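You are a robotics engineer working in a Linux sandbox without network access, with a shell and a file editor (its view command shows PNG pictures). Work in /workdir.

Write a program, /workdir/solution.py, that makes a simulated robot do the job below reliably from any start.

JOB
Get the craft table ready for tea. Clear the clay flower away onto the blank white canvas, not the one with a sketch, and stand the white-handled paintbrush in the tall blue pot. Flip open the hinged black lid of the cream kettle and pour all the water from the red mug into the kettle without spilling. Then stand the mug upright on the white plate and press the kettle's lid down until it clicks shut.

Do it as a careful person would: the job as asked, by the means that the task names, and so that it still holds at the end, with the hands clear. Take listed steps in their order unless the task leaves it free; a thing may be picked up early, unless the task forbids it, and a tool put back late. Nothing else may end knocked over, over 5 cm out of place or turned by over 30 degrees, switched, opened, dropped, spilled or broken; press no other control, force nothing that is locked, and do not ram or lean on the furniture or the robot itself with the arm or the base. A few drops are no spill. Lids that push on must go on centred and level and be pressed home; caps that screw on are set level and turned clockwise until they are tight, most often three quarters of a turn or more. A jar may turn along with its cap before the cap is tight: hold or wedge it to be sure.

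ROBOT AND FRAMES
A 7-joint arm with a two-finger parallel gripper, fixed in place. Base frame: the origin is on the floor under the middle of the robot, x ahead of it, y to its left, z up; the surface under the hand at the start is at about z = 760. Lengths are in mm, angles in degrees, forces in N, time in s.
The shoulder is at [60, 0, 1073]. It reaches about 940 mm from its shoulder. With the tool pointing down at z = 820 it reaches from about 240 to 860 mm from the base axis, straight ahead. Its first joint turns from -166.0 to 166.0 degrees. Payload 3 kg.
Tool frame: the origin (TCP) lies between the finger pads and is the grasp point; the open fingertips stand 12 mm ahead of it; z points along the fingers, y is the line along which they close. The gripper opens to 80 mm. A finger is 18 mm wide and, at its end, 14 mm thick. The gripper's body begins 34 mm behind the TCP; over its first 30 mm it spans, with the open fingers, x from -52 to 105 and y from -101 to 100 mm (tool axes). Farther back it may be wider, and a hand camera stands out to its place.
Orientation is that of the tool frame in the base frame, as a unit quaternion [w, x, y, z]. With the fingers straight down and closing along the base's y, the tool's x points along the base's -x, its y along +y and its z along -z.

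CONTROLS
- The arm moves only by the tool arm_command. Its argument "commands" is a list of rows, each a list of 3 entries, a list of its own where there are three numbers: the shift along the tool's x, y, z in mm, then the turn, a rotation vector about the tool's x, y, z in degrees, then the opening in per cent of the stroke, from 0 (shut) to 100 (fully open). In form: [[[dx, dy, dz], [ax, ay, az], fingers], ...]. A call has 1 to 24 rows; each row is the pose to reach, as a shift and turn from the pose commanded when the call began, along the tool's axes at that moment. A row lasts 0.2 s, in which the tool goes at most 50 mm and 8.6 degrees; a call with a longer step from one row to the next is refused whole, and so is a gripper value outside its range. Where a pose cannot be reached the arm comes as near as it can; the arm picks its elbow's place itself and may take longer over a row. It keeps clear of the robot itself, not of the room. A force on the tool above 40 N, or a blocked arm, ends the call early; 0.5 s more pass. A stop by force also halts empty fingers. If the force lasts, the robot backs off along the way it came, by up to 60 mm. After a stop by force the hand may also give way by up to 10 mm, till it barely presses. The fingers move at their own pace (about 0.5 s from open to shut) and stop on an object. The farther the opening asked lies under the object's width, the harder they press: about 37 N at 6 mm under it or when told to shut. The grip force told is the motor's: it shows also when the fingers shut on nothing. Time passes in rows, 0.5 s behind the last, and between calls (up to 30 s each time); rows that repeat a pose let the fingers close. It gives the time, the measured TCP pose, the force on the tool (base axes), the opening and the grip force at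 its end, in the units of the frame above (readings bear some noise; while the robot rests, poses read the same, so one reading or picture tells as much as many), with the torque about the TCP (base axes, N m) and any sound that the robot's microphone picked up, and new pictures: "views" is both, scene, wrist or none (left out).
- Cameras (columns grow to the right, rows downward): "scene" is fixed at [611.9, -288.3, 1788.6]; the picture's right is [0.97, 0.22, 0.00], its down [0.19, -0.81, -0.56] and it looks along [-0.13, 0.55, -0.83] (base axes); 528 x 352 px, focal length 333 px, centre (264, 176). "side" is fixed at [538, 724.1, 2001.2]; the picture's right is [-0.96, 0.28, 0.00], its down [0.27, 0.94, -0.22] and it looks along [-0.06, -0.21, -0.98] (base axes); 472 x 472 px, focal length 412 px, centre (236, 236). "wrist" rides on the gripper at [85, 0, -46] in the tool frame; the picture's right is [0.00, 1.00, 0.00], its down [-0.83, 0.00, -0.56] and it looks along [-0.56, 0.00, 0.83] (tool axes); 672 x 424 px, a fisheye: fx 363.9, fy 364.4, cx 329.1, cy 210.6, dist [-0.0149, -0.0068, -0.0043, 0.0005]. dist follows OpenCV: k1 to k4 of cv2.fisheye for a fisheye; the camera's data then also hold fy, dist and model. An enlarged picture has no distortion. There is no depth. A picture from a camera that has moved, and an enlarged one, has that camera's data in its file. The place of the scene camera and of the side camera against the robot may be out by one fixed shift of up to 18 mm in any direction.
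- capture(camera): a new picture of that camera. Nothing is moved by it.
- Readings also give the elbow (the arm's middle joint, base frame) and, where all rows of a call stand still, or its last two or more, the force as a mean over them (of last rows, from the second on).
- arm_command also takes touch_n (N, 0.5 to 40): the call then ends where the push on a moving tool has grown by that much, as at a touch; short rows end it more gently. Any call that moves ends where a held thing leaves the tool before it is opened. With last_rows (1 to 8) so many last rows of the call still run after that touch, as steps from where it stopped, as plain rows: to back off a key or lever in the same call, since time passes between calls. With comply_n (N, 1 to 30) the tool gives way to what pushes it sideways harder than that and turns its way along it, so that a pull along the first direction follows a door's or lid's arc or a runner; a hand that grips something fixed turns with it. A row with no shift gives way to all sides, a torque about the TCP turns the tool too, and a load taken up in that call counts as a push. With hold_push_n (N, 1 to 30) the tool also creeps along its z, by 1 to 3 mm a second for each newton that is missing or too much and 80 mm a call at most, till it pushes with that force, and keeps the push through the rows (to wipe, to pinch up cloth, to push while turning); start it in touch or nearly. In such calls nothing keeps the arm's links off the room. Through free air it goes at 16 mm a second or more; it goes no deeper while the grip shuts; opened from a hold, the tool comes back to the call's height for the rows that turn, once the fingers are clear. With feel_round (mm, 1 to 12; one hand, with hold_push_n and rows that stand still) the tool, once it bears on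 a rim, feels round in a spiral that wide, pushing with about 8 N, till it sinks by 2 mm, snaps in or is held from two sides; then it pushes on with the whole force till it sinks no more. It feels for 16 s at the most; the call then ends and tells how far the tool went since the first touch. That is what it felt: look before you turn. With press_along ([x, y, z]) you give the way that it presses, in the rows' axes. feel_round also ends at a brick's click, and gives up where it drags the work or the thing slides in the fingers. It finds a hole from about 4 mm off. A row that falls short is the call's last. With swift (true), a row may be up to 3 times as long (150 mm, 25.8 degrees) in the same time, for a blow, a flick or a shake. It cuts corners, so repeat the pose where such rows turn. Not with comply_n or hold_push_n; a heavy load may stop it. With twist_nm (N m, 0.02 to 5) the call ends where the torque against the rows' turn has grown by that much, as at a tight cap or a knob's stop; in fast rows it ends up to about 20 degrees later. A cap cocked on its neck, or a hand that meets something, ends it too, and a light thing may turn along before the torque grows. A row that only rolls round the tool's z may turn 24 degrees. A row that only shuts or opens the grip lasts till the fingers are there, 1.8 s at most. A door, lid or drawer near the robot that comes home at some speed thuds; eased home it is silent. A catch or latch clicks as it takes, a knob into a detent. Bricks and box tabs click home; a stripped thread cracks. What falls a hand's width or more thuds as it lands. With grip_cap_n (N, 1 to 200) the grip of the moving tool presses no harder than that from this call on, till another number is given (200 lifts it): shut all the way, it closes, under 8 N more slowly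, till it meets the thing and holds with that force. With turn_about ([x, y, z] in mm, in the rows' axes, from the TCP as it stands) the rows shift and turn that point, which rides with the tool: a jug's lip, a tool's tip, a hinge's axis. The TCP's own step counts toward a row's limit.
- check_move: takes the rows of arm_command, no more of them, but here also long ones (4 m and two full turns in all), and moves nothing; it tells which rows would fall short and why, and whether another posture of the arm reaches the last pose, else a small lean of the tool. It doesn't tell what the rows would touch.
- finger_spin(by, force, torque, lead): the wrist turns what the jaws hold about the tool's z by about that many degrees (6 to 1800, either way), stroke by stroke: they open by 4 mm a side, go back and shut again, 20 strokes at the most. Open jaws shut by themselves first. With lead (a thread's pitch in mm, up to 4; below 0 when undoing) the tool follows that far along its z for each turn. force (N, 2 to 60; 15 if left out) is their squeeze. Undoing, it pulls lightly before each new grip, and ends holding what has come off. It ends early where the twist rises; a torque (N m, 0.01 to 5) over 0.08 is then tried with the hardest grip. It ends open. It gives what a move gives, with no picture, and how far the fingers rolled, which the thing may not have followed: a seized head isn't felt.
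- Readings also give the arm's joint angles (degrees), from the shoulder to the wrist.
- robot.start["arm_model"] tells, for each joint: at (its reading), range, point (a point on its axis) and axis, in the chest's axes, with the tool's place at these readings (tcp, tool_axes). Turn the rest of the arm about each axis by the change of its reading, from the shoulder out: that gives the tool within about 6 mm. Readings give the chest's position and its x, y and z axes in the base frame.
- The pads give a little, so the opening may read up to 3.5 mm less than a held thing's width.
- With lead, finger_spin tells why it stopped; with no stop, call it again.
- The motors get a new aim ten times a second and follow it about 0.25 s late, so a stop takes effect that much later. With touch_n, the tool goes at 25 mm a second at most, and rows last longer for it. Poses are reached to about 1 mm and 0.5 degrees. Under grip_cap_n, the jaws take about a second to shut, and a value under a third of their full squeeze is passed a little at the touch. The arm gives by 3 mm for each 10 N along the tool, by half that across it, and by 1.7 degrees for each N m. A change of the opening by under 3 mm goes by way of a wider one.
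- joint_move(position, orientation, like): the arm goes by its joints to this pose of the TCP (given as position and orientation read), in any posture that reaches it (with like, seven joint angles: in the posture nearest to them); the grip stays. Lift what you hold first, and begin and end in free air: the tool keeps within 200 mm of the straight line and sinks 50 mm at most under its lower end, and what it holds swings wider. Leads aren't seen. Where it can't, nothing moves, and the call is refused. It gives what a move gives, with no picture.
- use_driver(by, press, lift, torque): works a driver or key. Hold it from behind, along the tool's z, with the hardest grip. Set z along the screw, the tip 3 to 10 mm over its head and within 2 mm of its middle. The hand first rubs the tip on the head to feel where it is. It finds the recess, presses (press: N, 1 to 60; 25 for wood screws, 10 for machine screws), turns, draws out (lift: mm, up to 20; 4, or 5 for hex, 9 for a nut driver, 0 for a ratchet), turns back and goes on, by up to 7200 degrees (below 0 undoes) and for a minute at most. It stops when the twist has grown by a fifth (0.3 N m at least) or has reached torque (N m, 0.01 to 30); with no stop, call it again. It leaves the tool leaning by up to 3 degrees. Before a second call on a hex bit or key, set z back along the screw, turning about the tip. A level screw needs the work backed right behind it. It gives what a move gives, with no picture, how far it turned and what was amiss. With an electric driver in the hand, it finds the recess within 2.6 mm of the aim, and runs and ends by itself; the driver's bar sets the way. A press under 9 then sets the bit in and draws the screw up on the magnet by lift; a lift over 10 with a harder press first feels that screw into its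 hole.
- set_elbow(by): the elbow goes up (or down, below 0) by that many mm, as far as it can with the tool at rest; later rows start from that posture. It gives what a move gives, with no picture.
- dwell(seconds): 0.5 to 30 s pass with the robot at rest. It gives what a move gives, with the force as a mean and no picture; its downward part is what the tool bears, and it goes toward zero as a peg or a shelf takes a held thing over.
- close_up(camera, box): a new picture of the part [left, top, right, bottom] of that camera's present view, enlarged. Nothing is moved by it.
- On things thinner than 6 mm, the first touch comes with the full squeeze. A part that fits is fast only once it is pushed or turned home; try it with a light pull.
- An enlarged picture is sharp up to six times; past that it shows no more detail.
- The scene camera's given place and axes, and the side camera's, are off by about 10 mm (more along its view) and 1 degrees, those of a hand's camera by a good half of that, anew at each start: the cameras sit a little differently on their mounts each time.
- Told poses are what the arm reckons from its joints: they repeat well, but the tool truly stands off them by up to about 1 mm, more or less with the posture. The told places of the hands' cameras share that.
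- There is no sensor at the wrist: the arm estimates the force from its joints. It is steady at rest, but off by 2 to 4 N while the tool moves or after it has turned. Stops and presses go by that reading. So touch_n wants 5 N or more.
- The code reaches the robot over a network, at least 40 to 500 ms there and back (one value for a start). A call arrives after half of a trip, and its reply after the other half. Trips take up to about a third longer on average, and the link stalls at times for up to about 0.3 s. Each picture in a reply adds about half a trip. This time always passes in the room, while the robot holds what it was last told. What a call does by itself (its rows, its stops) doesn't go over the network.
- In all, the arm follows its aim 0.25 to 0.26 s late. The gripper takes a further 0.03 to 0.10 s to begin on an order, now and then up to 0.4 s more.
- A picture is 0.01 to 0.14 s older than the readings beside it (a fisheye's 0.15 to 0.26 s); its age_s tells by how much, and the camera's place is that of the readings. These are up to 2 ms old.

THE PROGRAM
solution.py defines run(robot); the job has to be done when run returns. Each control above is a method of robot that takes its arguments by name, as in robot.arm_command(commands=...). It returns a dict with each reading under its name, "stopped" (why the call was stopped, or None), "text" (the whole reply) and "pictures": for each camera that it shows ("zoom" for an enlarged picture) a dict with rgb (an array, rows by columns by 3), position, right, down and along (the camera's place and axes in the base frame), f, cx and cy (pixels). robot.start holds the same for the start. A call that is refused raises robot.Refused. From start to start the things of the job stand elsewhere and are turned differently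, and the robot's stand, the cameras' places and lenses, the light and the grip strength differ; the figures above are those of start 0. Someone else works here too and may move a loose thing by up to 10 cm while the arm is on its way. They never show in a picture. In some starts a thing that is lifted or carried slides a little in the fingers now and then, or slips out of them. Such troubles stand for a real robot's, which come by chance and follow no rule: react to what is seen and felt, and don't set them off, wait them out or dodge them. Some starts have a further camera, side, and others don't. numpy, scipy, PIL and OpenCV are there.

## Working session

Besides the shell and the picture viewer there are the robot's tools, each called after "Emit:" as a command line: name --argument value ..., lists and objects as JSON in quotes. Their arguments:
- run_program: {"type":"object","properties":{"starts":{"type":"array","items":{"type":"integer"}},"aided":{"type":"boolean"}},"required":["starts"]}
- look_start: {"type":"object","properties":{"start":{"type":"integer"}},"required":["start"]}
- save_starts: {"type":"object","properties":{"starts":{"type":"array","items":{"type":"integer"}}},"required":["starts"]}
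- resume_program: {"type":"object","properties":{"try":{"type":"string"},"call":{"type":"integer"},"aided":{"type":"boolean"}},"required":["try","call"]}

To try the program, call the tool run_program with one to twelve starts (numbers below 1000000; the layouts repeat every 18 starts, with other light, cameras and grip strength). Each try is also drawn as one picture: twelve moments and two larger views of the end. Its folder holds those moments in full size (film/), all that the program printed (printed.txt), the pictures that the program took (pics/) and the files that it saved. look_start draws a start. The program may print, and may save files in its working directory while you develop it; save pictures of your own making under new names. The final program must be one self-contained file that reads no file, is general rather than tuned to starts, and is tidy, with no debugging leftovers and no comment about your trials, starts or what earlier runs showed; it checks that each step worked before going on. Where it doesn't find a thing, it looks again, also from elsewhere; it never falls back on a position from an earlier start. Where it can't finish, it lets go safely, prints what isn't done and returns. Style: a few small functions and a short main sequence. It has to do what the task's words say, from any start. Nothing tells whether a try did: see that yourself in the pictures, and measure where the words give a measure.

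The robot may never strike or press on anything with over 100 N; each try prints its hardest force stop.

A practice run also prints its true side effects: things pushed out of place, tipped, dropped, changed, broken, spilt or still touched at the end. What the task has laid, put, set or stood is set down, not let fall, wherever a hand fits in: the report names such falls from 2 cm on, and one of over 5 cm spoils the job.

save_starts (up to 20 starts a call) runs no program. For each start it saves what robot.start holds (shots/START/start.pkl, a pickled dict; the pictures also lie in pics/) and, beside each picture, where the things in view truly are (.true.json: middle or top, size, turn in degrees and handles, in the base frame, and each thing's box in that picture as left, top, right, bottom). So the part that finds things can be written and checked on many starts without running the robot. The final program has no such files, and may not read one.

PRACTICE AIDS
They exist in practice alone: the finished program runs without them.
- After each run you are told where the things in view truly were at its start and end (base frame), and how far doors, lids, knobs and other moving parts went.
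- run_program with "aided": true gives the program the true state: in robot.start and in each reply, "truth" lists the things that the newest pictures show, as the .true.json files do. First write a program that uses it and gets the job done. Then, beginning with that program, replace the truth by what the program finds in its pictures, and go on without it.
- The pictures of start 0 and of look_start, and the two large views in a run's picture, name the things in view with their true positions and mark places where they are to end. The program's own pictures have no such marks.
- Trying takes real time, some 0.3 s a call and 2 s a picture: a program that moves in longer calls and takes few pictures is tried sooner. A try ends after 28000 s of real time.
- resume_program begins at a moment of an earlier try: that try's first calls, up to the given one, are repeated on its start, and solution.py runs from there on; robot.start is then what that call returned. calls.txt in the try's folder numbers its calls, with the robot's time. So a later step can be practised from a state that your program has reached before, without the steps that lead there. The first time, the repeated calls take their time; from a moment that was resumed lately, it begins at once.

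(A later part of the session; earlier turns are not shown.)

```bash
cd /workdir; cat src/20_arm.py src/60_scene.py
```

```text
# ---------------------------------------------------------------- the arm

CAMERA = balls(23, (94, 0, -72))
HAND = np.vstack([
    balls(20, (0, -85, -53), (0, 85, -53), 9), balls(29, (0, -75, -85), (0, 75, -85), 5),
    balls(18, (-40, 0, -62), (-40, 0, -82), 2), CAMERA, balls(12, (60, 0, -90)),
    balls(30, (0, -62, -128), (0, 62, -128), 2), balls(50, (0, 0, -135), (0, 0, -250), 3)])
LIMB_RADII = np.array([58, 58, 58, 58, 70, 70, 95, 95])


def fingers(width):
    return np.vstack([balls(10, (0, side * (width / 2 + 7), 3), (0, side * (width / 2 + 17), -27), 3)
                      for side in (-1, 1)])


class Chain:
    """The arm's kinematics, for many postures at once."""

    def __init__(self, start):
        model = start["arm_model"]
        chest = shift(start["chest position"])
        chest[:3, :3] = np.transpose(start["chest axes"])
        tool = shift(model["tcp"])
        tool[:3, :3] = np.transpose(model["tool_axes"])
        self.tool = chest @ tool
        self.points = carried(chest, np.array(model["point"]))
        self.axes = unit(np.array(model["axis"])) @ chest[:3, :3].T
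        self.at = np.array(model["at"])
        self.low, self.high = np.transpose(model["range"])

    def forward(self, q):
        """The tool's pose, and a point and an axis for each joint."""
        link = np.tile(np.eye(4), (len(q), 1, 1))
        points, axes = [], []
        for point, axis, angle in zip(self.points, self.axes, np.radians(q - self.at).T[..., None, None]):
            points.append(link[:, :3, :3] @ point + place(link))
            axes.append(link[:, :3, :3] @ axis)
            k = np.cross(np.eye(3), axis)
            link[:, :3, :3] = link[:, :3, :3] @ (np.eye(3) + np.sin(angle) * k + (1 - np.cos(angle)) * (k @ k))
            link[:, :3, 3] = points[-1] - link[:, :3, :3] @ point
        return link @ self.tool, np.stack(points, 1), np.stack(axes, 1)

    def track(self, q, goal, rounds):
        """The postures that the least joint motion brings to the goal poses, and by how much they miss."""
        for _ in range(rounds):
            tool, points, axes = self.forward(q)
            spin = Rotation.from_matrix(goal[:, :3, :3] @ np.swapaxes(tool[:, :3, :3], 1, 2)).as_rotvec()
            error = np.c_[(place(goal) - place(tool)) / 300, spin]
            effect = np.concatenate([np.cross(axes, place(tool)[:, None] - points) / 300, axes], axis=2)
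            step = effect @ np.linalg.solve(np.swapaxes(effect, 1, 2) @ effect + 1e-3 * np.eye(6), error[..., None])
            step = np.degrees(step[..., 0])
            q = np.clip(q + step / np.maximum(1, norm(step) / 30)[:, None], self.low, self.high)
        return q, 300 * norm(error)

    def posture(self, goal, swing):
        """Postures for the goal poses with the elbow up and swung aside by about so much."""
        towards = bearing(place(goal) - 150 * goal[:, :3, 2] - self.points[0])
        yaw = np.degrees(np.arctan2(-goal[:, 1, 0] - goal[:, 0, 1], goal[:, 1, 1] - goal[:, 0, 0]))
        middle = (self.low[6] + self.high[6]) / 2
        q = np.tile([0.0, 0, 0, 110, 0, 70, 0], (len(goal), 1))
        q[:, 0], q[:, 2], q[:, 6] = towards + swing, -swing, wrapped(towards - yaw - middle) + middle
        return self.track(q, goal, 14)[0]

    def limbs(self, q):
        """The middles of balls that cover the arm from the wrist to the elbow."""
        _, points, axes = self.forward(q)
        forearm = [points[:, 4] - back * axes[:, 4] + aside * axes[:, 5]
                   for back, aside in ((0, 0), (0, 72), (80, 60), (160, 25), (230, 0), (310, 0))]
        elbow = [points[:, 3] + aside * axes[:, 3] for aside in (-45, 45)]
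        return np.stack(forearm + elbow, 1)

    def strain(self, q):
        """Grows from zero near the joints' stops, with a straight elbow or wrist, and with the elbow far back."""
        to_stop = np.minimum(q - self.low, self.high - q).min(axis=1)
        lacks = 18 - to_stop, 42 - q[:, 3], 22 - q[:, 5], -45 - q[:, 1]
        return sum((np.maximum(0, lack) / 12) ** 2 for lack in lacks)


class Arm:
    """Moves the tool to poses in the base frame and keeps the newest reading."""

    def __init__(self, robot):
        self.robot = robot
        self.chain = Chain(robot.start)
        self.opening = 100.0
        self.sounds = ""
        self.read(robot.start)

    def read(self, reply):
        self.pose = shift(reply["position"])
        self.pose[:3, :3] = Rotation.from_quat(np.roll(reply["orientation"], -1)).as_matrix()
        self.joints = np.array(reply["joint angles"])
        self.width = reply["gripper_width"]
        self.sounds += str(reply.get("heard", ""))
        return reply["stopped"]

    def call(self, control, **arguments):
        """Gives the reason if the call was stopped or refused."""
        try:
            return self.read(control(**arguments))
        except self.robot.Refused as refusal:
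            return str(refusal)

    def rows(self, poses, **options):
        steps = np.linalg.inv(self.pose) @ np.array(poses)
        spins = Rotation.from_matrix(steps[:, :3, :3]).as_rotvec(degrees=True)
        rows = [[step.tolist(), spin.tolist(), self.opening] for step, spin in zip(place(steps), spins)]
        return self.call(self.robot.arm_command, commands=rows, **options)

    def move(self, *goals, pace=1.0):
        """Goes straight from goal to goal, starting and stopping softly."""
        way = np.array([self.pose, *goals])
        times = np.cumsum([0, *(duration(way[:-1], way[1:]) / pace + 0.01)])
        count = int(times[-1]) + 2
        calls = -(-count // 24)
        ease = (1 - np.cos(np.linspace(0, np.pi, -(-count // calls) + 1)[1:])) / 2
        for call in range(calls):
            marks = np.interp((call + ease) / calls * times[-1], times, np.arange(len(way))) - 1e-9
            poses = [between(way[int(mark)], way[int(mark) + 1], mark % 1) for mark in marks]
            stopped = self.rows(poses)
            if stopped or max(apart(self.pose, poses[-1])) > 10:
                raise Blocked(stopped or "the arm fell short")

    def feel(self, goal, force=7):
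        """Creeps towards the goal; tells whether something was touched on the way."""
        count = int(np.clip(apart(self.pose, goal)[0] / 2, 2, 24))
        parts = np.linspace(0, 1, count + 1)[1:]
        stopped = self.rows([between(self.pose, goal, part) for part in parts], touch_n=force)
        require("blocked" not in str(stopped), stopped, Blocked)
        return bool(stopped)

    def jaws(self, width, force=200):
        self.opening = float(np.clip(width / 0.8, 0, 100))
        self.rows([self.pose] * 2, grip_cap_n=force)

    def raise_elbow(self):
        self.call(self.robot.set_elbow, by=300)

    def joint_move(self, goal, posture):
        quaternion = np.roll(Rotation.from_matrix(goal[:3, :3]).as_quat(), 1)
        return self.call(self.robot.joint_move, position=place(goal).tolist(), orientation=quaternion.tolist(),
                         like=(self.chain.posture(goal[None], 0)[0] if posture is None else posture).tolist())

    def swing_to(self, goal, posture=None):
        """Goes by the joints, if need be by way of a pose in which the upper arm is upright and free to turn."""
        if self.joint_move(goal, posture):
            around = bearing(place(self.pose))
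            upright = pointing(620 * heading(around) + TRAVEL_HEIGHT * Z, around + MIDDLE_TWIST)
            self.move(*sweep(self.pose, upright))
            self.raise_elbow()
            if self.joint_move(upright, None) or self.joint_move(goal, posture):
                self.move(*sweep(self.pose, goal), goal)


# ---------------------------------------------------------------- the robot at the table

# What is in the hand: its pose there, balls that cover it, a free line of sight past it, and if it has to stay level.
Hold = namedtuple("Hold", "thing grip shape sight steady")
EMPTY = Hold(None, np.eye(4), np.zeros((0, 4)), (-0.5, 0, 1), False)
# The grip, the fingers' opening and the camera's view at the moment when the thing was taken.
Taken = namedtuple("Taken", "grip width view")
EYE = np.array([85.0, 0, -46])
SURVEY = ((380, 510, 0, -15), (620, 420, 25, -20), (380, 510, 0, 5), (620, 420, -25, -10))


def viewpoint(hold, pose, point, distance, height):
    """The pose shifted so that the camera has a free view of the point, from at least this distance and height."""
    ray = pose[:3, :3] @ unit(np.array(hold.sight))
    eye = point - ray * max(distance, (TABLE + height - point[2]) / max(-ray[2], 0.4))
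    return shift(eye - carried(pose, EYE[None])[0]) @ pose


def with_look(hold, options, thing):
    """The ways, each with its first pose shifted to where the camera sees the thing."""
    radius = norm(thing.body[:, :2] - thing.body[:, :2].mean(axis=0)).max()
    distance, height = (280, 280) if hold.thing else (170 + radius, 0)
    return [Option(cost, [viewpoint(hold, first, thing.top(), distance, height), *rest])
            for cost, (first, *rest) in options]


class Workplace:
    """What the robot knows of the table and of its own hand, and how it gets about."""

    def __init__(self, robot):
        self.robot, self.arm = robot, Arm(robot)
        self.things = describe_things()
        self.flower, self.canvas, self.brush, self.pot, self.kettle, self.mug, self.plate = self.things
        self.mount, self.cast = np.zeros(6), np.ones(3)
        self.overview, self.way, self.blocked = [], [], []
        self.hold, self.taken = EMPTY, None

    def holds(self, thing):
        """Tells whether the thing is in the fingers. One that has slipped out is looked for under them."""
        if self.hold.thing and self.arm.width < self.taken.width / 2:
            self.let_go(40)
        return self.hold.thing is thing

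    def let_go(self, width):
        pose = self.arm.pose @ self.hold.grip
        foot = np.minimum(place(pose), (np.inf, np.inf, TABLE + CANVAS_HEIGHT))
        self.hold.thing.pose = shift(foot) @ turn(Z, bearing(pose[:3, 0]))
        self.hold = EMPTY
        self.arm.jaws(width)

    def riding(self, hold):
        """Balls that cover the fingers and what they hold."""
        return np.vstack([fingers(self.arm.width), np.c_[carried(hold.grip, hold.shape[:, :3]), hold.shape[:, 3]]])

    def obstacles(self, *spared, clutter=NO_POINTS):
        bodies = [carried(thing.pose, thing.body) for thing in self.things if thing not in spared]
        trunk = np.r_[self.arm.chain.points[0, :2], TABLE] + tube(110, 110, 450)
        return cKDTree(np.vstack([columns(clutter), trunk, *bodies]))

    def plan(self, hold, options, target, by_joints, touch=True, low=False, beam=EMPTY.shape):
        """Rehearses the ways at the target; gives the best one's cost, poses and first posture.

        They are reached either by the joints, in any posture, or from the present posture in a level sweep."""
        arm = self.arm
        costs = np.array([cost + sum(20 * (duration(poses[-1], end) < 4) for end in self.blocked)
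                          for cost, poses in options], float)
        if by_joints:
            ways = np.array([[overhead(poses[0]), *poses] for _, poses in options] * len(SWINGS))
            swings = np.repeat(SWINGS, len(options))
            costs, postures = np.tile(costs, len(SWINGS)) + (swings / 60) ** 2, arm.chain.posture(ways[:, 0], swings)
        else:
            ways = np.array([[arm.pose, *([] if low else sweep(arm.pose, poses[0])), *poses] for _, poses in options])
            postures = np.tile(arm.joints, (len(ways), 1))
        costs += rehearse(arm.chain, postures, ways, np.vstack([self.riding(hold), beam]),
                          self.obstacles(hold.thing), self.obstacles(hold.thing, clutter=target.clutter),
                          self.obstacles(hold.thing, touch and target, clutter=target.clutter))
        best = costs.argmin()
        return costs[best], list(ways[best]), postures[best]

    def go(self, options, target, **manner):
        """Goes to the beginning of the best of the ways at the target; gives its poses."""
        arm, steady, self.way = self.arm, self.hold.steady, []
        plan = functools.partial(self.plan, self.hold, options, target, **manner)
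        arm.raise_elbow()
        cost, poses, _ = plan(by_joints=False) if steady else (HOPELESS, None, None)
        if cost > AWKWARD:
            cost, poses, posture = plan(by_joints=True)
            require(cost < HOPELESS, f"the {target.name} is out of reach", BadHold)
            self.swing_over(poses[0], posture)
            if abs(posture - arm.joints).max() > 22:
                cost, poses, _ = plan(by_joints=False)
                require(cost < AWKWARD, "the arm did not get into a fit posture")
        count = len(options[0].poses)
        lead, way = poses[1:-count], poses[-count:]
        if lead:
            arm.move(lead[0], pace=0.6)
            arm.move(*lead[1:], pace=0.6)
        self.way = [arm.pose, *way]
        arm.move(way[0], pace=0.6 if steady else 1)
        self.way = way
        return way

    def swing_over(self, goal, posture=None):
        turned = abs(bearing(place(goal)) - bearing(place(self.arm.pose)))
        first, *stages, _ = sweep(self.arm.pose, goal, int(turned / 50) + 2)
        self.arm.move(first)
        for stage in stages:
            self.arm.swing_to(stage)
        self.arm.swing_to(goal, posture)

    def back_out(self, pace=0.8):
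        """Returns to the beginning of the present way from wherever on it the tool is."""
        here = self.arm.pose
        detours = [duration(a, here) + duration(here, b) - duration(a, b) for a, b in zip(self.way, self.way[1:])]
        if detours:
            nearest, *rest = self.way[np.argmin(detours)::-1]
            self.arm.move(nearest, pace=0.5)
            self.arm.move(nearest, *rest, pace=pace)
        self.way = []

    def snap(self):
        self.robot.dwell(seconds=0.5)
        picture = self.robot.capture(camera="wrist")["pictures"]["wrist"]
        masked = np.vstack([self.riding(self.hold), HAND[:9]]) + (0, 0, 0, 4)
        return View(picture, self.arm.pose, masked, self.mount, self.cast)

    def survey(self, first, last):
        """Takes pictures from high up between two bearings."""
        self.overview = []
        for around, (radius, height, twist, lean) in zip(np.linspace(first, last, 11), itertools.cycle(SURVEY)):
            goal = pointing(radius * heading(around) + (TABLE + height) * Z, around + twist, lean)
            if self.hold.steady:
                goal = pointing(place(goal), around + 3 * twist, yaw_and_lean(self.arm.pose)[1])
                self.arm.move(*sweep(self.arm.pose, goal), pace=0.6)
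            else:
                self.swing_over(goal)
            self.overview.append(self.snap())

    def sightings(self, thing, count):
        found = rough_matches(self.overview, thing, np.array([350, 0, TABLE + thing.feet[0]]), 1000, 3)
        return [pose for _, pose in itertools.islice(found, count)]

    def take_stock(self):
        """survey the table and note where each thing seems to be"""
        self.survey(75, -50)
        self.mount, self.cast = calibrate(self.overview), colour_cast(self.overview)
        for view in self.overview:
            view.adjust(self.mount, self.cast)
        for thing in self.things:
            thing.pose, = self.sightings(thing, 1)

    def look_round(self, thing):
        """Takes four pictures from close together above the place where the thing should be."""
        point, sight, options = thing.top(), unit(np.array(self.hold.sight)), []
        for lean in [yaw_and_lean(self.arm.pose)[1]] if self.hold.steady else range(-20, 41, 10):
            for twist in range(-120, 121, 20):
                pose = pointing(point, bearing(point) + twist, lean)
                ray = pose[:3, :3] @ sight
                slant = np.degrees(np.arccos(-ray[2])) - (45 if thing is self.pot else 10)
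                behind_lid = thing is self.kettle and max(0, ray @ thing.pose[:3, 0])
                options.append(Option((slant / 15) ** 2 + (twist / 90) ** 2 + 12 * behind_lid ** 2,
                                      [viewpoint(self.hold, pose, point, 340, 385)]))
        middle, = self.go(options, thing, beam=balls(35, EYE + 120 * sight, EYE + 300 * sight, 6))
        views, outward = [self.snap()], bearing(place(middle))
        for inward, aside, up in ((15, 50, 0), (55, 0, 25), (25, -45, 10)):
            self.arm.move(shift(aside * heading(outward + 90) - inward * heading(outward) + up * Z) @ middle, pace=0.6)
            views.append(self.snap())
        return views

    def examine(self, thing):
        """Looks closely for the thing near where it should be; gives the pictures if it is there."""
        views, near = self.look_round(thing), np.r_[thing.top()[:2], TABLE + thing.feet[0]]
        guesses = [thing.pose, *(pose for _, pose in itertools.islice(rough_matches(views, thing, near, 200, 2), 3))]
        partner = {self.flower: self.canvas, self.canvas: self.flower, self.plate: self.mug}.get(thing)
        for score, pose in sorted((fine_match(views, thing, guess, feet=thing.feet) for guess in guesses),
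                                  key=lambda match: -match[0]):
            stacked = partner not in (None, self.hold.thing) and apart(pose, partner.pose)[0] < 70
            sketched = thing is self.canvas and not stacked and pencil_marks(views, pose) > 0.01
            if score > thing.enough * (0.5 if stacked else 1) and not sketched:
                thing.pose = pose
                self.note_clutter(thing, views)
                return views
        return None

    def note_clutter(self, thing, views):
        points = raised_points(views[0], views[1:])
        known = cKDTree(self.obstacles(self.hold.thing).data[:, :2])
        margin = 50 if thing is self.kettle else 14
        thing.clutter = points[(known.query(points[:, :2])[0] > margin) & (norm(points - thing.top()) > 45)]

    def find(self, thing):
        """Looks where the thing was last seen, then wherever the survey suggests, then surveys anew."""
        def likely_poses():
            yield (last := thing.pose)
            yield from (pose for pose in self.sightings(thing, 4) if apart(pose, last)[0] > 50)
            self.survey(-60, 85)
            yield from self.sightings(thing, 4)

        for thing.pose in likely_poses():
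            if views := self.examine(thing):
                return views
        raise Lost(f"the {thing.name} is nowhere to be seen")

    def check_load(self, view, longest_slide=np.inf):
        """Notes how what is held sits in the fingers now; tells whether that is as it was."""
        thing, grip = self.hold[:2]
        require(self.holds(thing), f"the {thing and thing.name} slipped out")
        measure = {self.mug: mug_in_hand, self.brush: brush_in_hand}.get(thing)
        if measure is None:
            return True
        seen = measure(view, self.taken)
        if max(slippage(seen, grip)) > 7:
            self.hold = self.hold._replace(grip=seen)
        slid, turned = slippage(seen, self.taken.grip)
        require(slid < longest_slide, f"the {thing.name} has slid towards the fingertips", BadHold)
        require(thing is not self.mug or turned < 25, "the mug hangs askew", BadHold)
        return self.hold.grip is grip

    def look_past_load(self):
        view = self.snap()
        require(self.check_load(view, 11 if self.hold.steady else np.inf), "what is held has shifted in the fingers")
        return view

    def prospect(self, hold, thing, options, **manner):
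        """What it would cost to approach the thing with this hold."""
        return min(self.plan(hold, with_look(hold, options, thing), thing, True, **manner)[0], HOPELESS / 4)

    def close_in(self, thing):
        """Goes on to just above the thing and tells whether it is still there; if not, draws back."""
        self.arm.move(self.way[1], pace=0.6)
        view = self.snap()
        there = mug_overlap(view, [thing.pose])[0] > 0.7 if thing is self.mug else glance(view, thing, 0.6) is not None
        if not there:
            self.back_out()
        return there

    def approach(self, thing, options, **manner):
        """Like go, but each way begins with a last look to see that the thing is still in its place.

        Gives the way's other poses, set right by that look."""
        options, expected = with_look(self.hold, options, thing), thing.pose
        self.go(options, thing, **manner)
        seen = glance(self.look_past_load(), thing)
        stays_in_view = thing not in (self.pot, self.kettle)
        if seen is None or (stays_in_view and not self.close_in(thing)):
            self.find(thing)
            seen = thing.pose
            require(apart(seen, expected)[0] < 6, f"the {thing.name} has been moved")
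            self.go(options, thing, **manner)
        look, *poses = self.way
        drift = place(seen @ np.linalg.inv(expected) @ poses[1]) - place(poses[1])
        self.way[1:] = [shift(look[:3, 1] * (look[:3, 1] @ drift)) @ pose for pose in poses]
        return self.way[1:]
```

```bash
cd /workdir; cat src/70_steps.py
```

```text
# ---------------------------------------------------------------- picking up and setting down

def pick_up(work, thing, grips, force, widths, deeper=4):
    """Takes the thing with the best of the grips, each a cost and a tool pose, or as much deeper as the hand gets.

    Gives the thing's pose in the hand."""
    arm, options = work.arm, [Option(cost, [pose, backed(raised(pose, 30), 20), pose]) for cost, pose in grips]
    above, grip = work.approach(thing, options)
    arm.move(above, pace=0.6)
    for aside in (0, 2.5, -2.5):
        arm.move(raised(grip @ shift(aside * Y), 24), pace=0.3)
        arm.feel(raised(grip @ shift(aside * Y), -deeper), 6)
        arm.move(raised(arm.pose, 1.5))
        if arm.pose[2, 3] < grip[2, 3] + 8:
            break
    else:
        raise Setback(f"a finger came down on the {thing.name}")
    arm.jaws(0, force)
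    require(widths[0] < arm.width < widths[1], f"the fingers missed the {thing.name}")
    return np.linalg.inv(arm.pose) @ thing.pose


def lift(work, hold):
    work.hold, work.taken = hold, Taken(hold.grip, work.arm.width, work.snap())
    work.back_out(pace=0.35)
    require(work.holds(hold.thing), f"the {hold.thing.name} slipped out")


def lower(work, pose):
    """Lowers what is held until it rests, at about this pose."""
    arm, thing = work.arm, work.hold.thing
    touched = arm.feel(raised(pose, -12), 6)
    if not touched or arm.pose[2, 3] > pose[2, 3] + 8:
        touched = arm.feel(raised(pose, -25), 8)
    require(work.holds(thing), f"the {thing.name} slipped out")
    require(touched and arm.pose[2, 3] < pose[2, 3] + 16, f"the {thing.name} did not come to rest")


def resting_ways(hold, spots):
    """Ways to stand what is held on one of the spots, each a cost and a point, turned in any direction."""
    options = []
    for (cost, spot), yaw in itertools.product(spots, range(0, 360, 15)):
        pose = shift(spot) @ turn(Z, yaw) @ np.linalg.inv(hold.grip)
        for spin in (0, -twist_of(pose), bearing(spot) - bearing(pose[:3, :3] @ hold.sight)):
            options.append(Option(cost + abs(twist_of(pose)) / 200, [turn(Z, spin) @ pose, raised(pose, 45), pose]))
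    return options


def put_on(work, support, spots, opening, low=False):
    """Sets what is held on the support and looks whether both are where they should be."""
    thing = work.hold.thing
    above, pose = work.approach(support, resting_ways(work.hold, spots), low=low)
    work.arm.move(above, raised(pose, 26), pace=0.5)
    lower(work, pose)
    work.let_go(opening)
    work.back_out()
    view = work.snap()
    require(all(glance(view, each, 0.4, 22) is not None for each in (thing, support)),
            f"the {thing.name} was not seen on the {support.name}")


def lies_on(thing, support, margin):
    return norm((place(thing.pose) - place(support.pose))[:2]) < margin


# ---------------------------------------------------------------- the steps of the job

def take_flower(work):
    flower = work.flower
    work.arm.jaws(80)
    grips = [((width - 68) / 2 + abs(lean - 10) / 20, backed(flower.pose @ pointing((x, y, 7), across + side, lean), 7))
             for x, y, across, width in NOTCHES for side in (-90, 90) for lean in range(-20, 31, 5)]
    grip = pick_up(work, flower, grips, 25, (45, 79))
    lift(work, Hold(flower, grip, beads(18, ring(24, 16, 8)), (-0.3, 0, 1), steady=True))


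def clear_flower(work):
    """lay the clay flower on the blank canvas"""
    flower, canvas = work.flower, work.canvas
    if not work.holds(flower):
        work.find(flower)
        work.find(canvas)
        if lies_on(flower, canvas, 35):
            return
        take_flower(work)
    middle = canvas.top()
    put_on(work, canvas, [(0.3, middle), (0, middle + 20 * heading(bearing(middle - work.pot.top())))], 80, low=True)


def brush_hold(work, grip):
    return Hold(work.brush, grip, beads(5, work.brush.body), (-0.4, 0.3, 1), steady=False)


def take_brush(work):
    """Takes the brush in such a way that it can be stood in the pot."""
    brush, grips = work.brush, []
    work.arm.jaws(32)
    for lean in (-30, -20, -10, 0):
        grip = pointing((-70, 0, 13), 0, lean)
        hold = brush_hold(work, np.linalg.inv(grip))
        prospect = work.prospect(hold, work.pot, potting_ways(hold, work.pot))
        grips.append((prospect + (lean + 30) / 10, brush.pose @ grip))
    lift(work, brush_hold(work, pick_up(work, brush, grips, 200, (3, 11))))


def potting_ways(hold, pot):
    """Ways to lower the brush into the pot, bristles up, and to draw back from it."""
    options, floor = [], pot.point((0, 0, 4))
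    for twist, tilt in itertools.product(range(-90, 91, 10), (-16, -8, 0, 8, 16, 22)):
        yaw = bearing(floor) + twist
        offset = 0.8 * tilt * heading(yaw)
        pose = shift(floor - offset) @ turn(Z, yaw) @ turn(Y, tilt - 90) @ shift(-BRUSH_END) @ np.linalg.inv(hold.grip)
        above, away = shift(offset) @ raised(pose, POT_HEIGHT + 20), raised(backed(pose, 70), 50)
        poses = [pointing(floor + 300 * Z, yaw, 20), above, pose, away, overhead(away)]
        options.append(Option(abs(twist) / 90 + (tilt / 12) ** 2, poses))
    return options


def stand_brush(work):
    """stand the white-handled paintbrush in the blue pot"""
    brush, pot = work.brush, work.pot
    if not work.holds(brush):
        if brush_in_pot(work.find(pot), pot):
            return
        work.find(brush)
        take_brush(work)
    above, pose, away, clear = work.approach(pot, potting_ways(work.hold, pot))
    work.arm.move(above, pace=0.7)
    work.look_past_load()
    lower(work, pose)
    require(speck_agreement(work.snap(), [work.hold.grip], work.taken)[0] < 0.45, "the brush came down beside the pot")
    work.let_go(50)
    work.way = [clear, away, pose]
    work.back_out()
    require(brush_in_pot(work.find(pot), pot), "the brush was not seen in the pot")


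def knob_ways(work, angles):
    """Ways to come at the lid's knob and lead it through these angles, the hand turning with it in part."""
    options = []
    for side, first, last in itertools.product((1, -1), (-15, -5, 5), (30, 40, 50)):
        def holding(angle):
            part = angle / LID_OPEN
            knob = carried(lid_turn(angle), KNOB[None])[0] - 2 * part ** 2 * Z
            return work.kettle.pose @ backed(pointing(knob, 90 - 90 * side, side * (first + (last - first) * part)), 4)

        poses = [holding(angle) for angle in angles]
        options.append(Option((first - last) / 15, [holding(15), backed(poses[0], 60), *poses, backed(poses[-1], 70)]))
    return options


def take_knob(work, first, last, force):
    """Grips the lid's knob at the first angle; gives the poses that lead it on to the last."""
    arm = work.arm
    work.kettle.body = kettle_body(0)
    arm.jaws(48)
    before, grip, *arc, _ = work.approach(work.kettle, knob_ways(work, np.linspace(first, last, 12)))
    arm.move(before)
    require(not arm.feel(grip), "a finger came down on the lid")
    arm.jaws(0, force)
    require(15 < arm.width < 30, "the fingers missed the lid's knob")
    return arc


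def release_knob(work):
    work.arm.jaws(48)
    work.way = []
    work.arm.move(backed(work.arm.pose, 70), pace=0.5)


def lid_is_open(work):
    is_open = not lid_shut(work.find(work.kettle), work.kettle)
    work.kettle.body = kettle_body(LID_OPEN * is_open)
    return is_open


def open_lid(work):
    """flip the kettle's lid open"""
    arm = work.arm
    if not lid_is_open(work):
        arc = take_knob(work, 0, LID_OPEN - 1, 18)
        arm.move(*arc[:2], pace=0.3)
        arm.jaws(0, 5)
        arm.move(*arc[2:], pace=0.4)
        release_knob(work)
        require(lid_is_open(work), "the lid did not stay open")
    arm.sounds = ""


def mug_hold(work, grip):
    shape = np.vstack([balls(MUG_RADIUS, 39 * Z, 56 * Z, 2), beads(9, MUG_HANDLE),
                       beads(9, ring(31, 8, 14)), beads(9, ring(31, 88, 14))])
    return Hold(work.mug, grip, shape, (-0.25, -grip[1, 3] / 90, 1), steady=False)


def rim_grip(side, lean, handle):
    """The tool's pose in the mug's axes, with one finger inside and the palm just over the rim."""
    wall = (0, side * (MUG_RADIUS - 2), MUG_HEIGHT - 35 + 0.47 * lean)
    return turn(Z, -side * handle) @ pointing(wall, 0, lean)


def take_mug(work, full):
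    """Takes the mug in such a way that it can be emptied into the kettle and stood on the plate."""
    mug, grips = work.mug, []
    work.arm.jaws(34)
    for side, lean in itertools.product((-1, 1), (22, 30)):
        hold = mug_hold(work, np.linalg.inv(rim_grip(side, lean, 200)))
        prospect = work.prospect(hold, work.plate, resting_ways(hold, plate_spots(work)))
        if full:
            prospect += work.prospect(hold, work.kettle, pouring_ways(hold, work.kettle), touch=False)
        for handle in range(140, 281, 20):
            pose = raised(mug.pose @ rim_grip(side, lean, handle), 9)
            grips.append((prospect + abs(handle - 170) / 40 + ((twist_of(pose) - 30) / 130) ** 6, pose))
    lift(work, mug_hold(work, pick_up(work, mug, grips, 200, (2.5, 12), deeper=11))._replace(steady=full))
    work.look_past_load()


def pouring_ways(hold, kettle):
    """Ways to tip the mug about its lip over the kettle's mouth."""
    ahead, options = yaw_and_lean(np.linalg.inv(hold.grip))[0], []
    from_lip = shift((-MUG_RADIUS, 0, -MUG_HEIGHT)) @ turn(Z, -ahead) @ np.linalg.inv(hold.grip)
    for yaw, height in itertools.product(range(0, 360, 10), (40, 65, 95, 125)):
        lip = kettle.point((6, 0, KETTLE_RIM)) - 14 * heading(yaw)
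        stages = (0, 105 + height), (30, 70 + height), (55, 50 + 0.75 * height), (75, 50), (95, 0), (114, 0)
        poses = [shift(lip + max(height, least) * Z) @ turn(Z, yaw) @ turn(Y, tilt) @ from_lip
                 for tilt, least in stages]
        options.append(Option(height / 30, [poses[0], *poses]))
    return options


def pour_water(work):
    """pour the water from the red mug into the kettle"""
    arm = work.arm
    if "click" in arm.sounds:
        put_back(work)
        open_lid(work)
    if not work.holds(work.mug):
        work.find(work.plate)
        work.find(work.mug)
        take_mug(work, full=True)
    way = work.approach(work.kettle, pouring_ways(work.hold, work.kettle), touch=False)
    arm.move(way[0], pace=0.6)
    for pose, pace in zip(way[1:], (0.6, 0.6, 0.3, 0.3, 0.3)):
        require("click" not in arm.sounds, "the lid has fallen shut")
        arm.move(pose, pace=pace)
    work.robot.dwell(seconds=3)
    work.check_load(work.snap())
    require((arm.pose @ work.hold.grip)[2, 2] < -0.15, "the mug turned in the fingers and was not tipped far enough")
    work.way = work.way[1:]
    work.back_out()
    work.hold = work.hold._replace(steady=False)


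def plate_spots(work):
    middle = work.plate.point((0, 0, 6))
    return [(0, middle), *((2, middle + 20 * heading(bearing(middle) + aside)) for aside in (120, 180, 240))]


def stand_mug(work):
    """stand the mug on the white plate"""
    mug, plate = work.mug, work.plate
    if not work.holds(mug):
        work.find(mug)
        work.find(plate)
        if lies_on(mug, plate, 32):
            return
        take_mug(work, full=False)
    put_on(work, plate, plate_spots(work), 34)


def shut_lid(work):
    """press the kettle's lid shut"""
    arm = work.arm
    arc = take_knob(work, (LID_OPEN - 1) * lid_is_open(work), 3, 7)
    arm.move(*arc, pace=0.4)
    pressed = arm.feel(raised(arm.pose, -20), 12)
    release_knob(work)
    require(pressed and "click" in arm.sounds and not lid_is_open(work), "the lid did not click shut")


# ---------------------------------------------------------------- the job

def put_back(work):
    """set down what is still in the hand"""
    arm, thing = work.arm, work.hold.thing
    work.back_out()
    if thing:
        taken_at = work.taken.view.tool
        upright = [option.poses[-1] for option in resting_ways(work.hold, [(0, place(thing.pose))])]
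        options = [Option(duration(pose, taken_at) / 10, [raised(pose, 200), pose])
                   for pose in (upright if thing is work.mug else [taken_at])]
        _, pose = work.go(options, thing, low=apart(arm.pose, taken_at)[0] < 220)
        arm.move(raised(pose, 130), pace=0.5)
        arm.feel(raised(pose, -15), 10)
        require(thing is work.brush or arm.pose[2, 3] < pose[2, 3] + 16, "something is in the way", Blocked)
        work.let_go(arm.width + 28)
        work.back_out()


def recover(work, trouble):
    """Frees the hand and draws back; what cannot be brought to its target is put down, to be taken anew."""
    arm = work.arm
    if isinstance(trouble, Blocked) and work.holds(work.hold.thing):
        work.blocked += work.way[-1:]
    if work.holds(None):
        arm.jaws(arm.width + 25)
        arm.move(backed(arm.pose, 20), pace=0.3)
    work.back_out()
    if isinstance(trouble, BadHold):
        put_back(work)


def attempt(step, work):
    """Tries a step until it has worked; tells whether it did."""
    troubles = []
    while len(troubles) < 8 and sum(isinstance(trouble, Lost) for trouble in troubles) < 2:
        try:
            if troubles:
                recover(work, troubles[-1])
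            step(work)
            return True
        except (Setback, ValueError, cv2.error) as trouble:
            print(f"Setback while trying to {step.__doc__}: {trouble}")
            troubles.append(trouble)
    return False


def run(robot):
    work = Workplace(robot)
    steps = [Workplace.take_stock, clear_flower, stand_brush, open_lid, pour_water, stand_mug, shut_lid]
    while steps and attempt(steps[0], work):
        steps.pop(0)
    if steps:
        attempt(put_back, work)
        print("Not done:", "; ".join(step.__doc__ for step in steps))
```

```bash
cd /workdir; cat src/10_geometry.py src/50_plan.py
```

```text
"""Gets the craft table ready for tea. Lengths are in mm, angles in degrees, poses are 4 x 4 matrices."""
import functools
import itertools
from collections import namedtuple

import cv2
import numpy as np
from scipy import ndimage
from scipy.optimize import least_squares
from scipy.spatial import cKDTree
from scipy.spatial.transform import Rotation

TABLE = 760.0
TRAVEL_HEIGHT = TABLE + 450
REACH = 1080
MIDDLE_TWIST = 45
X, Y, Z = np.eye(3)
NO_POINTS = np.zeros((0, 3))


class Setback(Exception):
    """A step did not work out."""


class Blocked(Setback):
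    """The arm did not get to where it was sent."""


class BadHold(Setback):
    """The target cannot be reached with the thing held as it is."""


class Lost(Setback):
    """A thing was not found anywhere."""


def require(condition, trouble, kind=Setback):
    if not condition:
        raise kind(trouble)


# ---------------------------------------------------------------- geometry

def norm(v):
    return np.linalg.norm(v, axis=-1)


def unit(v):
    return v / (norm(v)[..., None] + 1e-12)


def heading(angle):
    a = np.radians(angle)
    return np.stack([np.cos(a), np.sin(a), np.zeros_like(a)], axis=-1)


def bearing(v):
    return np.degrees(np.arctan2(v[..., 1], v[..., 0]))


def wrapped(angle):
    return (angle + 180) % 360 - 180


def shift(v):
    pose = np.eye(4)
    pose[:3, 3] = v
    return pose


def turn(axis, angle):
    pose = np.eye(4)
    pose[:3, :3] = cv2.Rodrigues(np.radians(angle) * np.asarray(axis, float))[0]
    return pose


def place(pose):
    return pose[..., :3, 3]


def carried(pose, points):
    """Points given in a pose's own axes, in the axes that the pose is given in."""
    return points @ np.swapaxes(pose[..., :3, :3], -1, -2) + place(pose)[..., None, :]


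def between(a, b, part):
    """The poses this part of the way from the poses a to the poses b."""
    spin = Rotation.from_matrix(np.swapaxes(a[..., :3, :3], -1, -2) @ b[..., :3, :3]).as_rotvec()
    pose = a + (b - a) * part
    pose[..., :3, :3] = a[..., :3, :3] @ Rotation.from_rotvec(spin * part).as_matrix()
    return pose


def apart(a, b):
    """The distance and the angle between poses."""
    cosine = ((a[..., :3, :3] * b[..., :3, :3]).sum(axis=(-1, -2)) - 1) / 2
    return norm(place(b) - place(a)), np.degrees(np.arccos(np.clip(cosine, -1, 1)))


def slippage(a, b):
    """How far a thing has slid and turned in the fingers, given two of its poses in the hand."""
    return apart(np.linalg.inv(a), np.linalg.inv(b))


def duration(a, b):
    """How many rows it takes from pose to pose at an easy pace."""
    distance, angle = apart(a, b)
    return np.hypot(distance / 30, angle / 5)


def pointing(at, yaw, lean=0):
    """A tool pose with the fingers down, leaning towards yaw, and the camera on the side behind them."""
    return shift(at) @ turn(Z, yaw) @ turn(Y, 180 - lean)


def raised(pose, by):
    return shift(by * Z) @ pose


def backed(pose, by):
    return pose @ shift(-by * Z)


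def yaw_and_lean(pose):
    yaw = bearing(pose[:3, 1]) - 90
    return yaw, np.degrees(np.arctan2(pose[:3, 2] @ heading(yaw), -pose[2, 2]))


def twist_of(pose):
    """How far the hand is turned against its bearing, counted without a jump within the wrist's range."""
    return wrapped(yaw_and_lean(pose)[0] - bearing(place(pose)) - MIDDLE_TWIST) + MIDDLE_TWIST


def sweep(a, b, count=5):
    """Poses high above the table that lead round the robot from a to b without winding up the wrist."""
    def polar(pose):
        around = bearing(place(pose))
        past_wrist = 200 * pose[:3, 2] @ heading(around)
        radius = np.clip(norm(pose[:2, 3]), max(380, 280 + past_wrist), min(620, 690 + past_wrist))
        return around, radius, max(pose[2, 3], TRAVEL_HEIGHT), twist_of(pose), yaw_and_lean(pose)[1]

    return [pointing(radius * heading(around) + height * Z, around + twist, lean)
            for around, radius, height, twist, lean in np.linspace(polar(a), polar(b), count)]


def overhead(pose):
    """The nearest pose from which the hand can travel."""
    return sweep(pose, pose, 1)[0]


def ring(radius, height, count=36, first=0, last=360):
    return radius * heading(first + (np.arange(count) + 0.5) * (last - first) / count) + height * Z


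def beads(radius, middles):
    """Balls, each as x, y, z and radius."""
    return np.c_[middles, np.full(len(middles), radius)]


def balls(radius, a, b=None, count=1):
    """A row of balls from a to b."""
    return beads(radius, np.linspace(a, a if b is None else b, count))


# ---------------------------------------------------------------- choosing a way

Option = namedtuple("Option", "cost poses")
SWINGS = (0, -35, 35, -70, 70)
AWKWARD, HOPELESS = 50, 400


def room(obstacles, middles, radii):
    """For each set of balls, the smallest gap to the obstacles."""
    return np.min([obstacles.query(middles[:, radii == r], distance_upper_bound=r + 40)[0].min(axis=1) - r
                   for r in set(radii)], axis=0)


def crowding(limbs, tool, riding, known, solid, untouchable):
    """Grows as gaps close: of the hand and the arm to all solid points, of what rides with the hand to the
    untouchable ones, of the hand to the table, and of the hand's camera and its load to the arm."""
    hand, load = carried(tool, HAND[:, :3]), carried(tool, riding[:, :3])
    jutting = np.vstack([CAMERA, riding])
    to_arm = norm(carried(tool, jutting[:, :3])[:, :, None] - limbs[:, None, 2:]).min(axis=2) - jutting[:, 3] - 65
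    gaps = [room(solid, hand, HAND[:, 3]), room(solid, limbs, LIMB_RADII), room(untouchable, load, riding[:, 3]),
            (hand[..., 2] - HAND[:, 3]).min(axis=1) - TABLE - 8, to_arm.min(axis=1)]
    return sum(np.maximum(0, (28 - gap) / 10) ** 3 for gap in gaps) + HOPELESS * (room(known, hand, HAND[:, 3]) < 0)


def rehearse(chain, postures, ways, *surroundings):
    """What each way costs in strain, tight gaps and missed poses when the arm follows it from the postures."""
    total, postures = np.zeros(len(ways)), postures.copy()
    for leg in range(ways.shape[1] - 1):
        hopeful = total <= max(HOPELESS, total.min())
        q, a, b, costs = postures[hopeful], ways[hopeful, leg], ways[hopeful, leg + 1], []
        for part in np.linspace(0, 1, int(duration(a, b).max()) + 2)[1:]:
            tool = between(a, b, part)
            q, miss = chain.track(q, tool, 3)
            costs.append(chain.strain(q) + crowding(chain.limbs(q), tool, *surroundings) + miss + HOPELESS * (miss > 4))
        postures[hopeful] = q
        total[hopeful] += np.max(costs, axis=0)
    return total


def columns(points):
    """The points with all that lies under them, since what is seen from above may reach down to the table."""
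    stack = np.vstack([points - depth * Z for depth in range(0, 320, 12)])
    return stack[stack[:, 2] > TABLE + 20]
```

```bash
cd /workdir; ls runs | tail -20; sed -n 330,365p runs/042_start155/calls.txt | cut -c1-220; cat runs/042_start155/printed.txt | head -30; cat mk.sh; cat mock.sh; cat dev/sub.py; cat dev/trace.py | head -80
```

```text
040_start135
041_start136
041_start138
041_start139
041_start141
041_start146
041_start149
042_start150
042_start151
042_start152
042_start153
042_start154
042_start155
042_start156
042_start157
042_start158
042_start159
042_start160
042_start161
043_start155
330 542.4 s arm_command
331 545.4 s arm_command
332 548.0 s arm_command
333 551.6 s arm_command
334 555.1 s arm_command
335 558.5 s arm_command
336 562.1 s dwell
337 563.2 s dwell
338 563.2 s capture
339 567.0 s arm_command
340 570.2 s arm_command
341 573.5 s arm_command
342 575.0 s set_elbow
343 583.6 s arm_command
344 587.2 s joint_move
345 589.6 s arm_command
346 590.7 s dwell
347 590.8 s capture
348 595.4 s arm_command
349 598.8 s arm_command
350 599.9 s dwell
351 600.0 s capture
352 601.2 s arm_command
353 604.6 s arm_command
354 605.8 s arm_command
355 607.2 s arm_command
356 608.5 s arm_command
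357 609.7 s arm_command
358 611.3 s arm_command
359 612.2 s arm_command
360 613.4 s arm_command
361 615.0 s arm_command
362 615.9 s arm_command
363 616.9 s arm_command
364 618.4 s arm_command
365 619.4 s arm_command
Setback while trying to stand the mug on the white plate: the arm fell short
Setback while trying to stand the mug on the white plate: the arm fell short
Setback while trying to stand the mug on the white plate: the arm fell short
Setback while trying to stand the mug on the white plate: the arm fell short
Setback while trying to stand the mug on the white plate: the arm fell short
Setback while trying to stand the mug on the white plate: the arm fell short
Setback while trying to stand the mug on the white plate: the arm fell short
Setback while trying to stand the mug on the white plate: the arm fell short
Setback while trying to set down what is still in the hand: the arm fell short
Setback while trying to set down what is still in the hand: the arm fell short
Setback while trying to set down what is still in the hand: the arm fell short
Setback while trying to set down what is still in the hand: the arm fell short
Setback while trying to set down what is still in the hand: the arm fell short
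Setback while trying to set down what is still in the hand: the arm fell short
Setback while trying to set down what is still in the hand: the arm fell short
Setback while trying to set down what is still in the hand: the arm fell short
Not done: stand the mug on the white plate; press the kettle's lid shut
cat /workdir/src/*.py $1 > /workdir/solution.py && python -m py_compile /workdir/solution.py && wc -l /workdir/solution.py
export OMP_NUM_THREADS=1 OPENBLAS_NUM_THREADS=1
(python dev/mock.py "range(9)" "$@" > /tmp/a.txt 2>&1 &  python dev/mock.py "range(9,18)" "$@" > /tmp/b.txt 2>&1; wait); cat /tmp/a.txt /tmp/b.txt | uniq | sed "s/Setback while trying to/S/" | cut -c1-160 | head -24
def sub(f,a,b):
    f={'g':'10_geometry','a':'20_arm','v':'30_view','t':'40_things','p':'50_plan','w':'60_scene','s':'70_steps'}.get(f,f)
    if '/' not in f: f='/workdir/src/'+f+'.py'
    s=open(f).read(); assert s.count(a)==1,(f,a[:80],s.count(a)); open(f,'w').write(s.replace(a,b))
def between_marks(f,a,b,new):
    p='/workdir/src/'+{'g':'10_geometry','a':'20_arm','v':'30_view','t':'40_things','p':'50_plan','w':'60_scene','s':'70_steps'}[f]+'.py'
    s=open(p).read(); i=s.index(a); j=s.index(b,i) if b else len(s); open(p,'w').write(s[:i]+new+s[j:])

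# ---- dev tracing
import pickle as _pk, time as _tm, sys as _sys
np.set_printoptions(precision=1,suppress=True,linewidth=200)
_J=[]; _R=[0]; _T={}; _LOG=[]; _N=[0,0.0]
def note(*a): print('[%d %.0fs]'%tuple(_N),*a,file=open('notes.txt','a'))
_NM={'flower':'clay flower','canvas':'blank canvas','brush':'flat paintbrush','pot':'brush pot','plate':'side plate','mug':'mug','kettle':'kettle'}
def _true(name):
    t=_T.get(_NM.get(name))
    if not t: return None
    c=np.array(t.get('centre',t.get('top')),float); y=t['yaw']; c[2]=t.get('foot_top_z',[760])[0]
    if name=='flower': y+=180
    if name=='brush': c+=86*heading(y)
    if name=='mug': c-=17.8*heading(y)
    if name=='kettle': y+=180; c+=31.4*heading(y)
    return shift(c)@turn(Z,y)
def _err(p,th):
    q=_true(th.name)
    if q is None: return 'at(%.0f,%.0f,%.0f|%.0f)'%(*place(p),bearing(p[:3,0]))
    sym=th.symmetry; dy=wrapped(bearing(p[:3,0])-bearing(q[:3,0])); dy=0 if not sym else wrapped(dy*360/sym)*sym/360
    return 'err(%.1f,%.1f,%.0f|%.1f)'%(*(place(p)-place(q)),dy)
class _Spy:
    def __init__(s,r):
        s.r=r; s.start=r.start; s.Refused=r.Refused; s.see(r.start)
    def see(s,o):
        for t in o.get('truth') or []:
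            if 'centre' not in t or t['name'] in('paint cap','tea biscuit','grape'): continue
            old=_T.get(t['name']); _T[t['name']]=t
            h=_W and _W[0].hold.thing
            if h and _NM[h.name]==t['name']:
                if 'position' in o:
                    rel=Rotation.from_quat(np.roll(o['orientation'],-1)).inv().apply(np.subtract(t['centre'],o['position']))
                    if norm(rel-_R[0])>2.5: note('   INHAND',h.name,rel,'tilt',t['tilt'],'z',t['centre'][2],'w',o['gripper_width']); _R[0]=rel
            elif old and norm(np.subtract(t['centre'],old['centre']))>4: note('   TRUTH',t['name'],old['centre'],old.get('yaw'),'->',t['centre'],t.get('yaw'),'tilt',t.get('tilt'),t.get('now',''))
    def __getattr__(s,n):
        def f(**k):
            _N[0]+=1
            try: o=getattr(s.r,n)(**k)
            except s.Refused as e: note('REFUSED',n,e); raise
            _N[1]=o.get('time',_N[1]); s.see(o)
            if 'joint angles' in o: _J.append((_N[0],n,k,{a:o[a] for a in ('position','orientation','joint angles','elbow','contact_force','gripper_width','time')},bool(_W) and _W[0].hold.thing and (_W[0].hold.thing.name,_W[0].hold.grip,_T.get(_NM[_W[0].hold.thing.name]))))
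            if o.get('stopped') or o.get('heard') or ('grip_cap_n' in k and k['commands'][0][2]==0):
                note('  ',n[:3],{a:b for a,b in k.items() if a.endswith('_n')},'z',o.get('position',[0]*3)[2],'w',o.get('gripper_width'),'F',o.get('contact_force'),str(o.get('stopped') or '').replace('the force on the tool changed by as much as was asked','touch').split(';')[0][:70],o.get('heard',''))
            return o
        return f
def _wrap(name,after,owner=None):
    g=globals(); f=getattr(owner,name) if owner else g[name]
    def w(*a,**k):
        t=_tm.process_time(); r=f(*a,**k); after(r,_tm.process_time()-t,*a,**k); return r
    w.__doc__=f.__doc__
    if owner: setattr(owner,name,w)
    else: g[name]=w
_wrap('fine_match',lambda r,t,v,th,*a,**k: note('match',th.name,len(v),'%.3f'%r[0],_err(r[1],th)))
_wrap('__init__',lambda r,t,v,p,*a: setattr(v,'picture',p),View)
_wrap('pencil_marks',lambda r,t,*a: note('pencil %.4f'%r))
_wrap('brush_in_pot',lambda r,t,*a: note('potted',r))
_wrap('mug_in_hand',lambda r,t,v,g: note('mug in hand turned %.0f; tilt est %.0f true'%(apart(r,g.grip)[1],np.degrees(np.arccos((v.tool@r)[2,2]))),_T.get('mug',{}).get('tilt')))
_wrap('lift',lambda r,t,w,h: h.thing is w.mug and note('mug grip',_err(w.arm.pose@h.grip,w.mug)))
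_wrap('calibrate',lambda r,t,*a: note('mount',r.round(2).tolist()))
def _reh(r,t,chain,q,ways,*a):
    f=_sys._getframe(2); L=f.f_locals; c=L['costs']; b=np.argmin(c+r); p=ways[b,-1]; y,l=yaw_and_lean(p)
    while f.f_code.co_name in('plan','go','approach','prospect'): f=f.f_back
    note('plan',L['target'].name,f.f_code.co_name,'n',len(q),'%.1fs pref %.1f effort %.1f'%(t,c[b],r[b]),'twist %.0f lean %.0f'%(twist_of(p),l),'sw',L['swings'][b] if 'swings' in L else '-',place(p).round())
_wrap('brush_in_hand',lambda r,t,v,g: note('brush in hand turned %.0f; tilt est %.0f true'%(apart(r,g.grip)[1],np.degrees(np.arccos((v.tool@r)[2,2]))),_T.get('flat paintbrush',{}).get('tilt')))
_wrap('rehearse',_reh)
_wrap('close_in',lambda r,t,w,th: r or note('NOTTHERE',th.name),Workplace)
_wrap('mug_overlap',lambda r,t,*a: len(r)>1 or note('overlap %.2f'%r[0]))
_wrap('speck_agreement',lambda r,t,*a: note('specks',len(r),'%.2f'%max(r)))
_wrap('snap',lambda v,t,w: _LOG.append((_N[0],_sys._getframe(2).f_code.co_name,getattr(_sys._getframe(2).f_locals.get('thing'),'name',''),v.picture,v.tool,v.riding,dict(_T))),Workplace)
_wrap('take_stock',lambda r,t,w: note('stock %.0fs'%t,*[th.name+' '+_err(th.pose,th) for th in w.things]) or _W.append(w),Workplace)
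_wrap('attempt',lambda r,t,step,w: note('=====',step.__name__,r))
_W=[]; _run=run; _req=require
def require(c,trouble,*a):
    if not c: note('SETBACK',trouble)
    _req(c,trouble,*a)
def run(robot):
    try:
        _run(_Spy(robot)); w=_W[0]; p=w.mug.top(); note('END')
        w.go([Option(abs(l+20)/10,[shift((0,0,0))@(lambda o:shift(p+250*Z-carried(o,EYE[None])[0])@o)(pointing(p,bearing(p)+t,l))]) for t in(-90,90,150) for l in(-30,-20,-10)],w.mug); v=w.snap()
        u,q=(int(a) for a in v.pixels(*p)); cv2.imwrite('mug_end.png',v.rgb[max(0,q-80):q+80,max(0,u-80):u+80,::-1])
```

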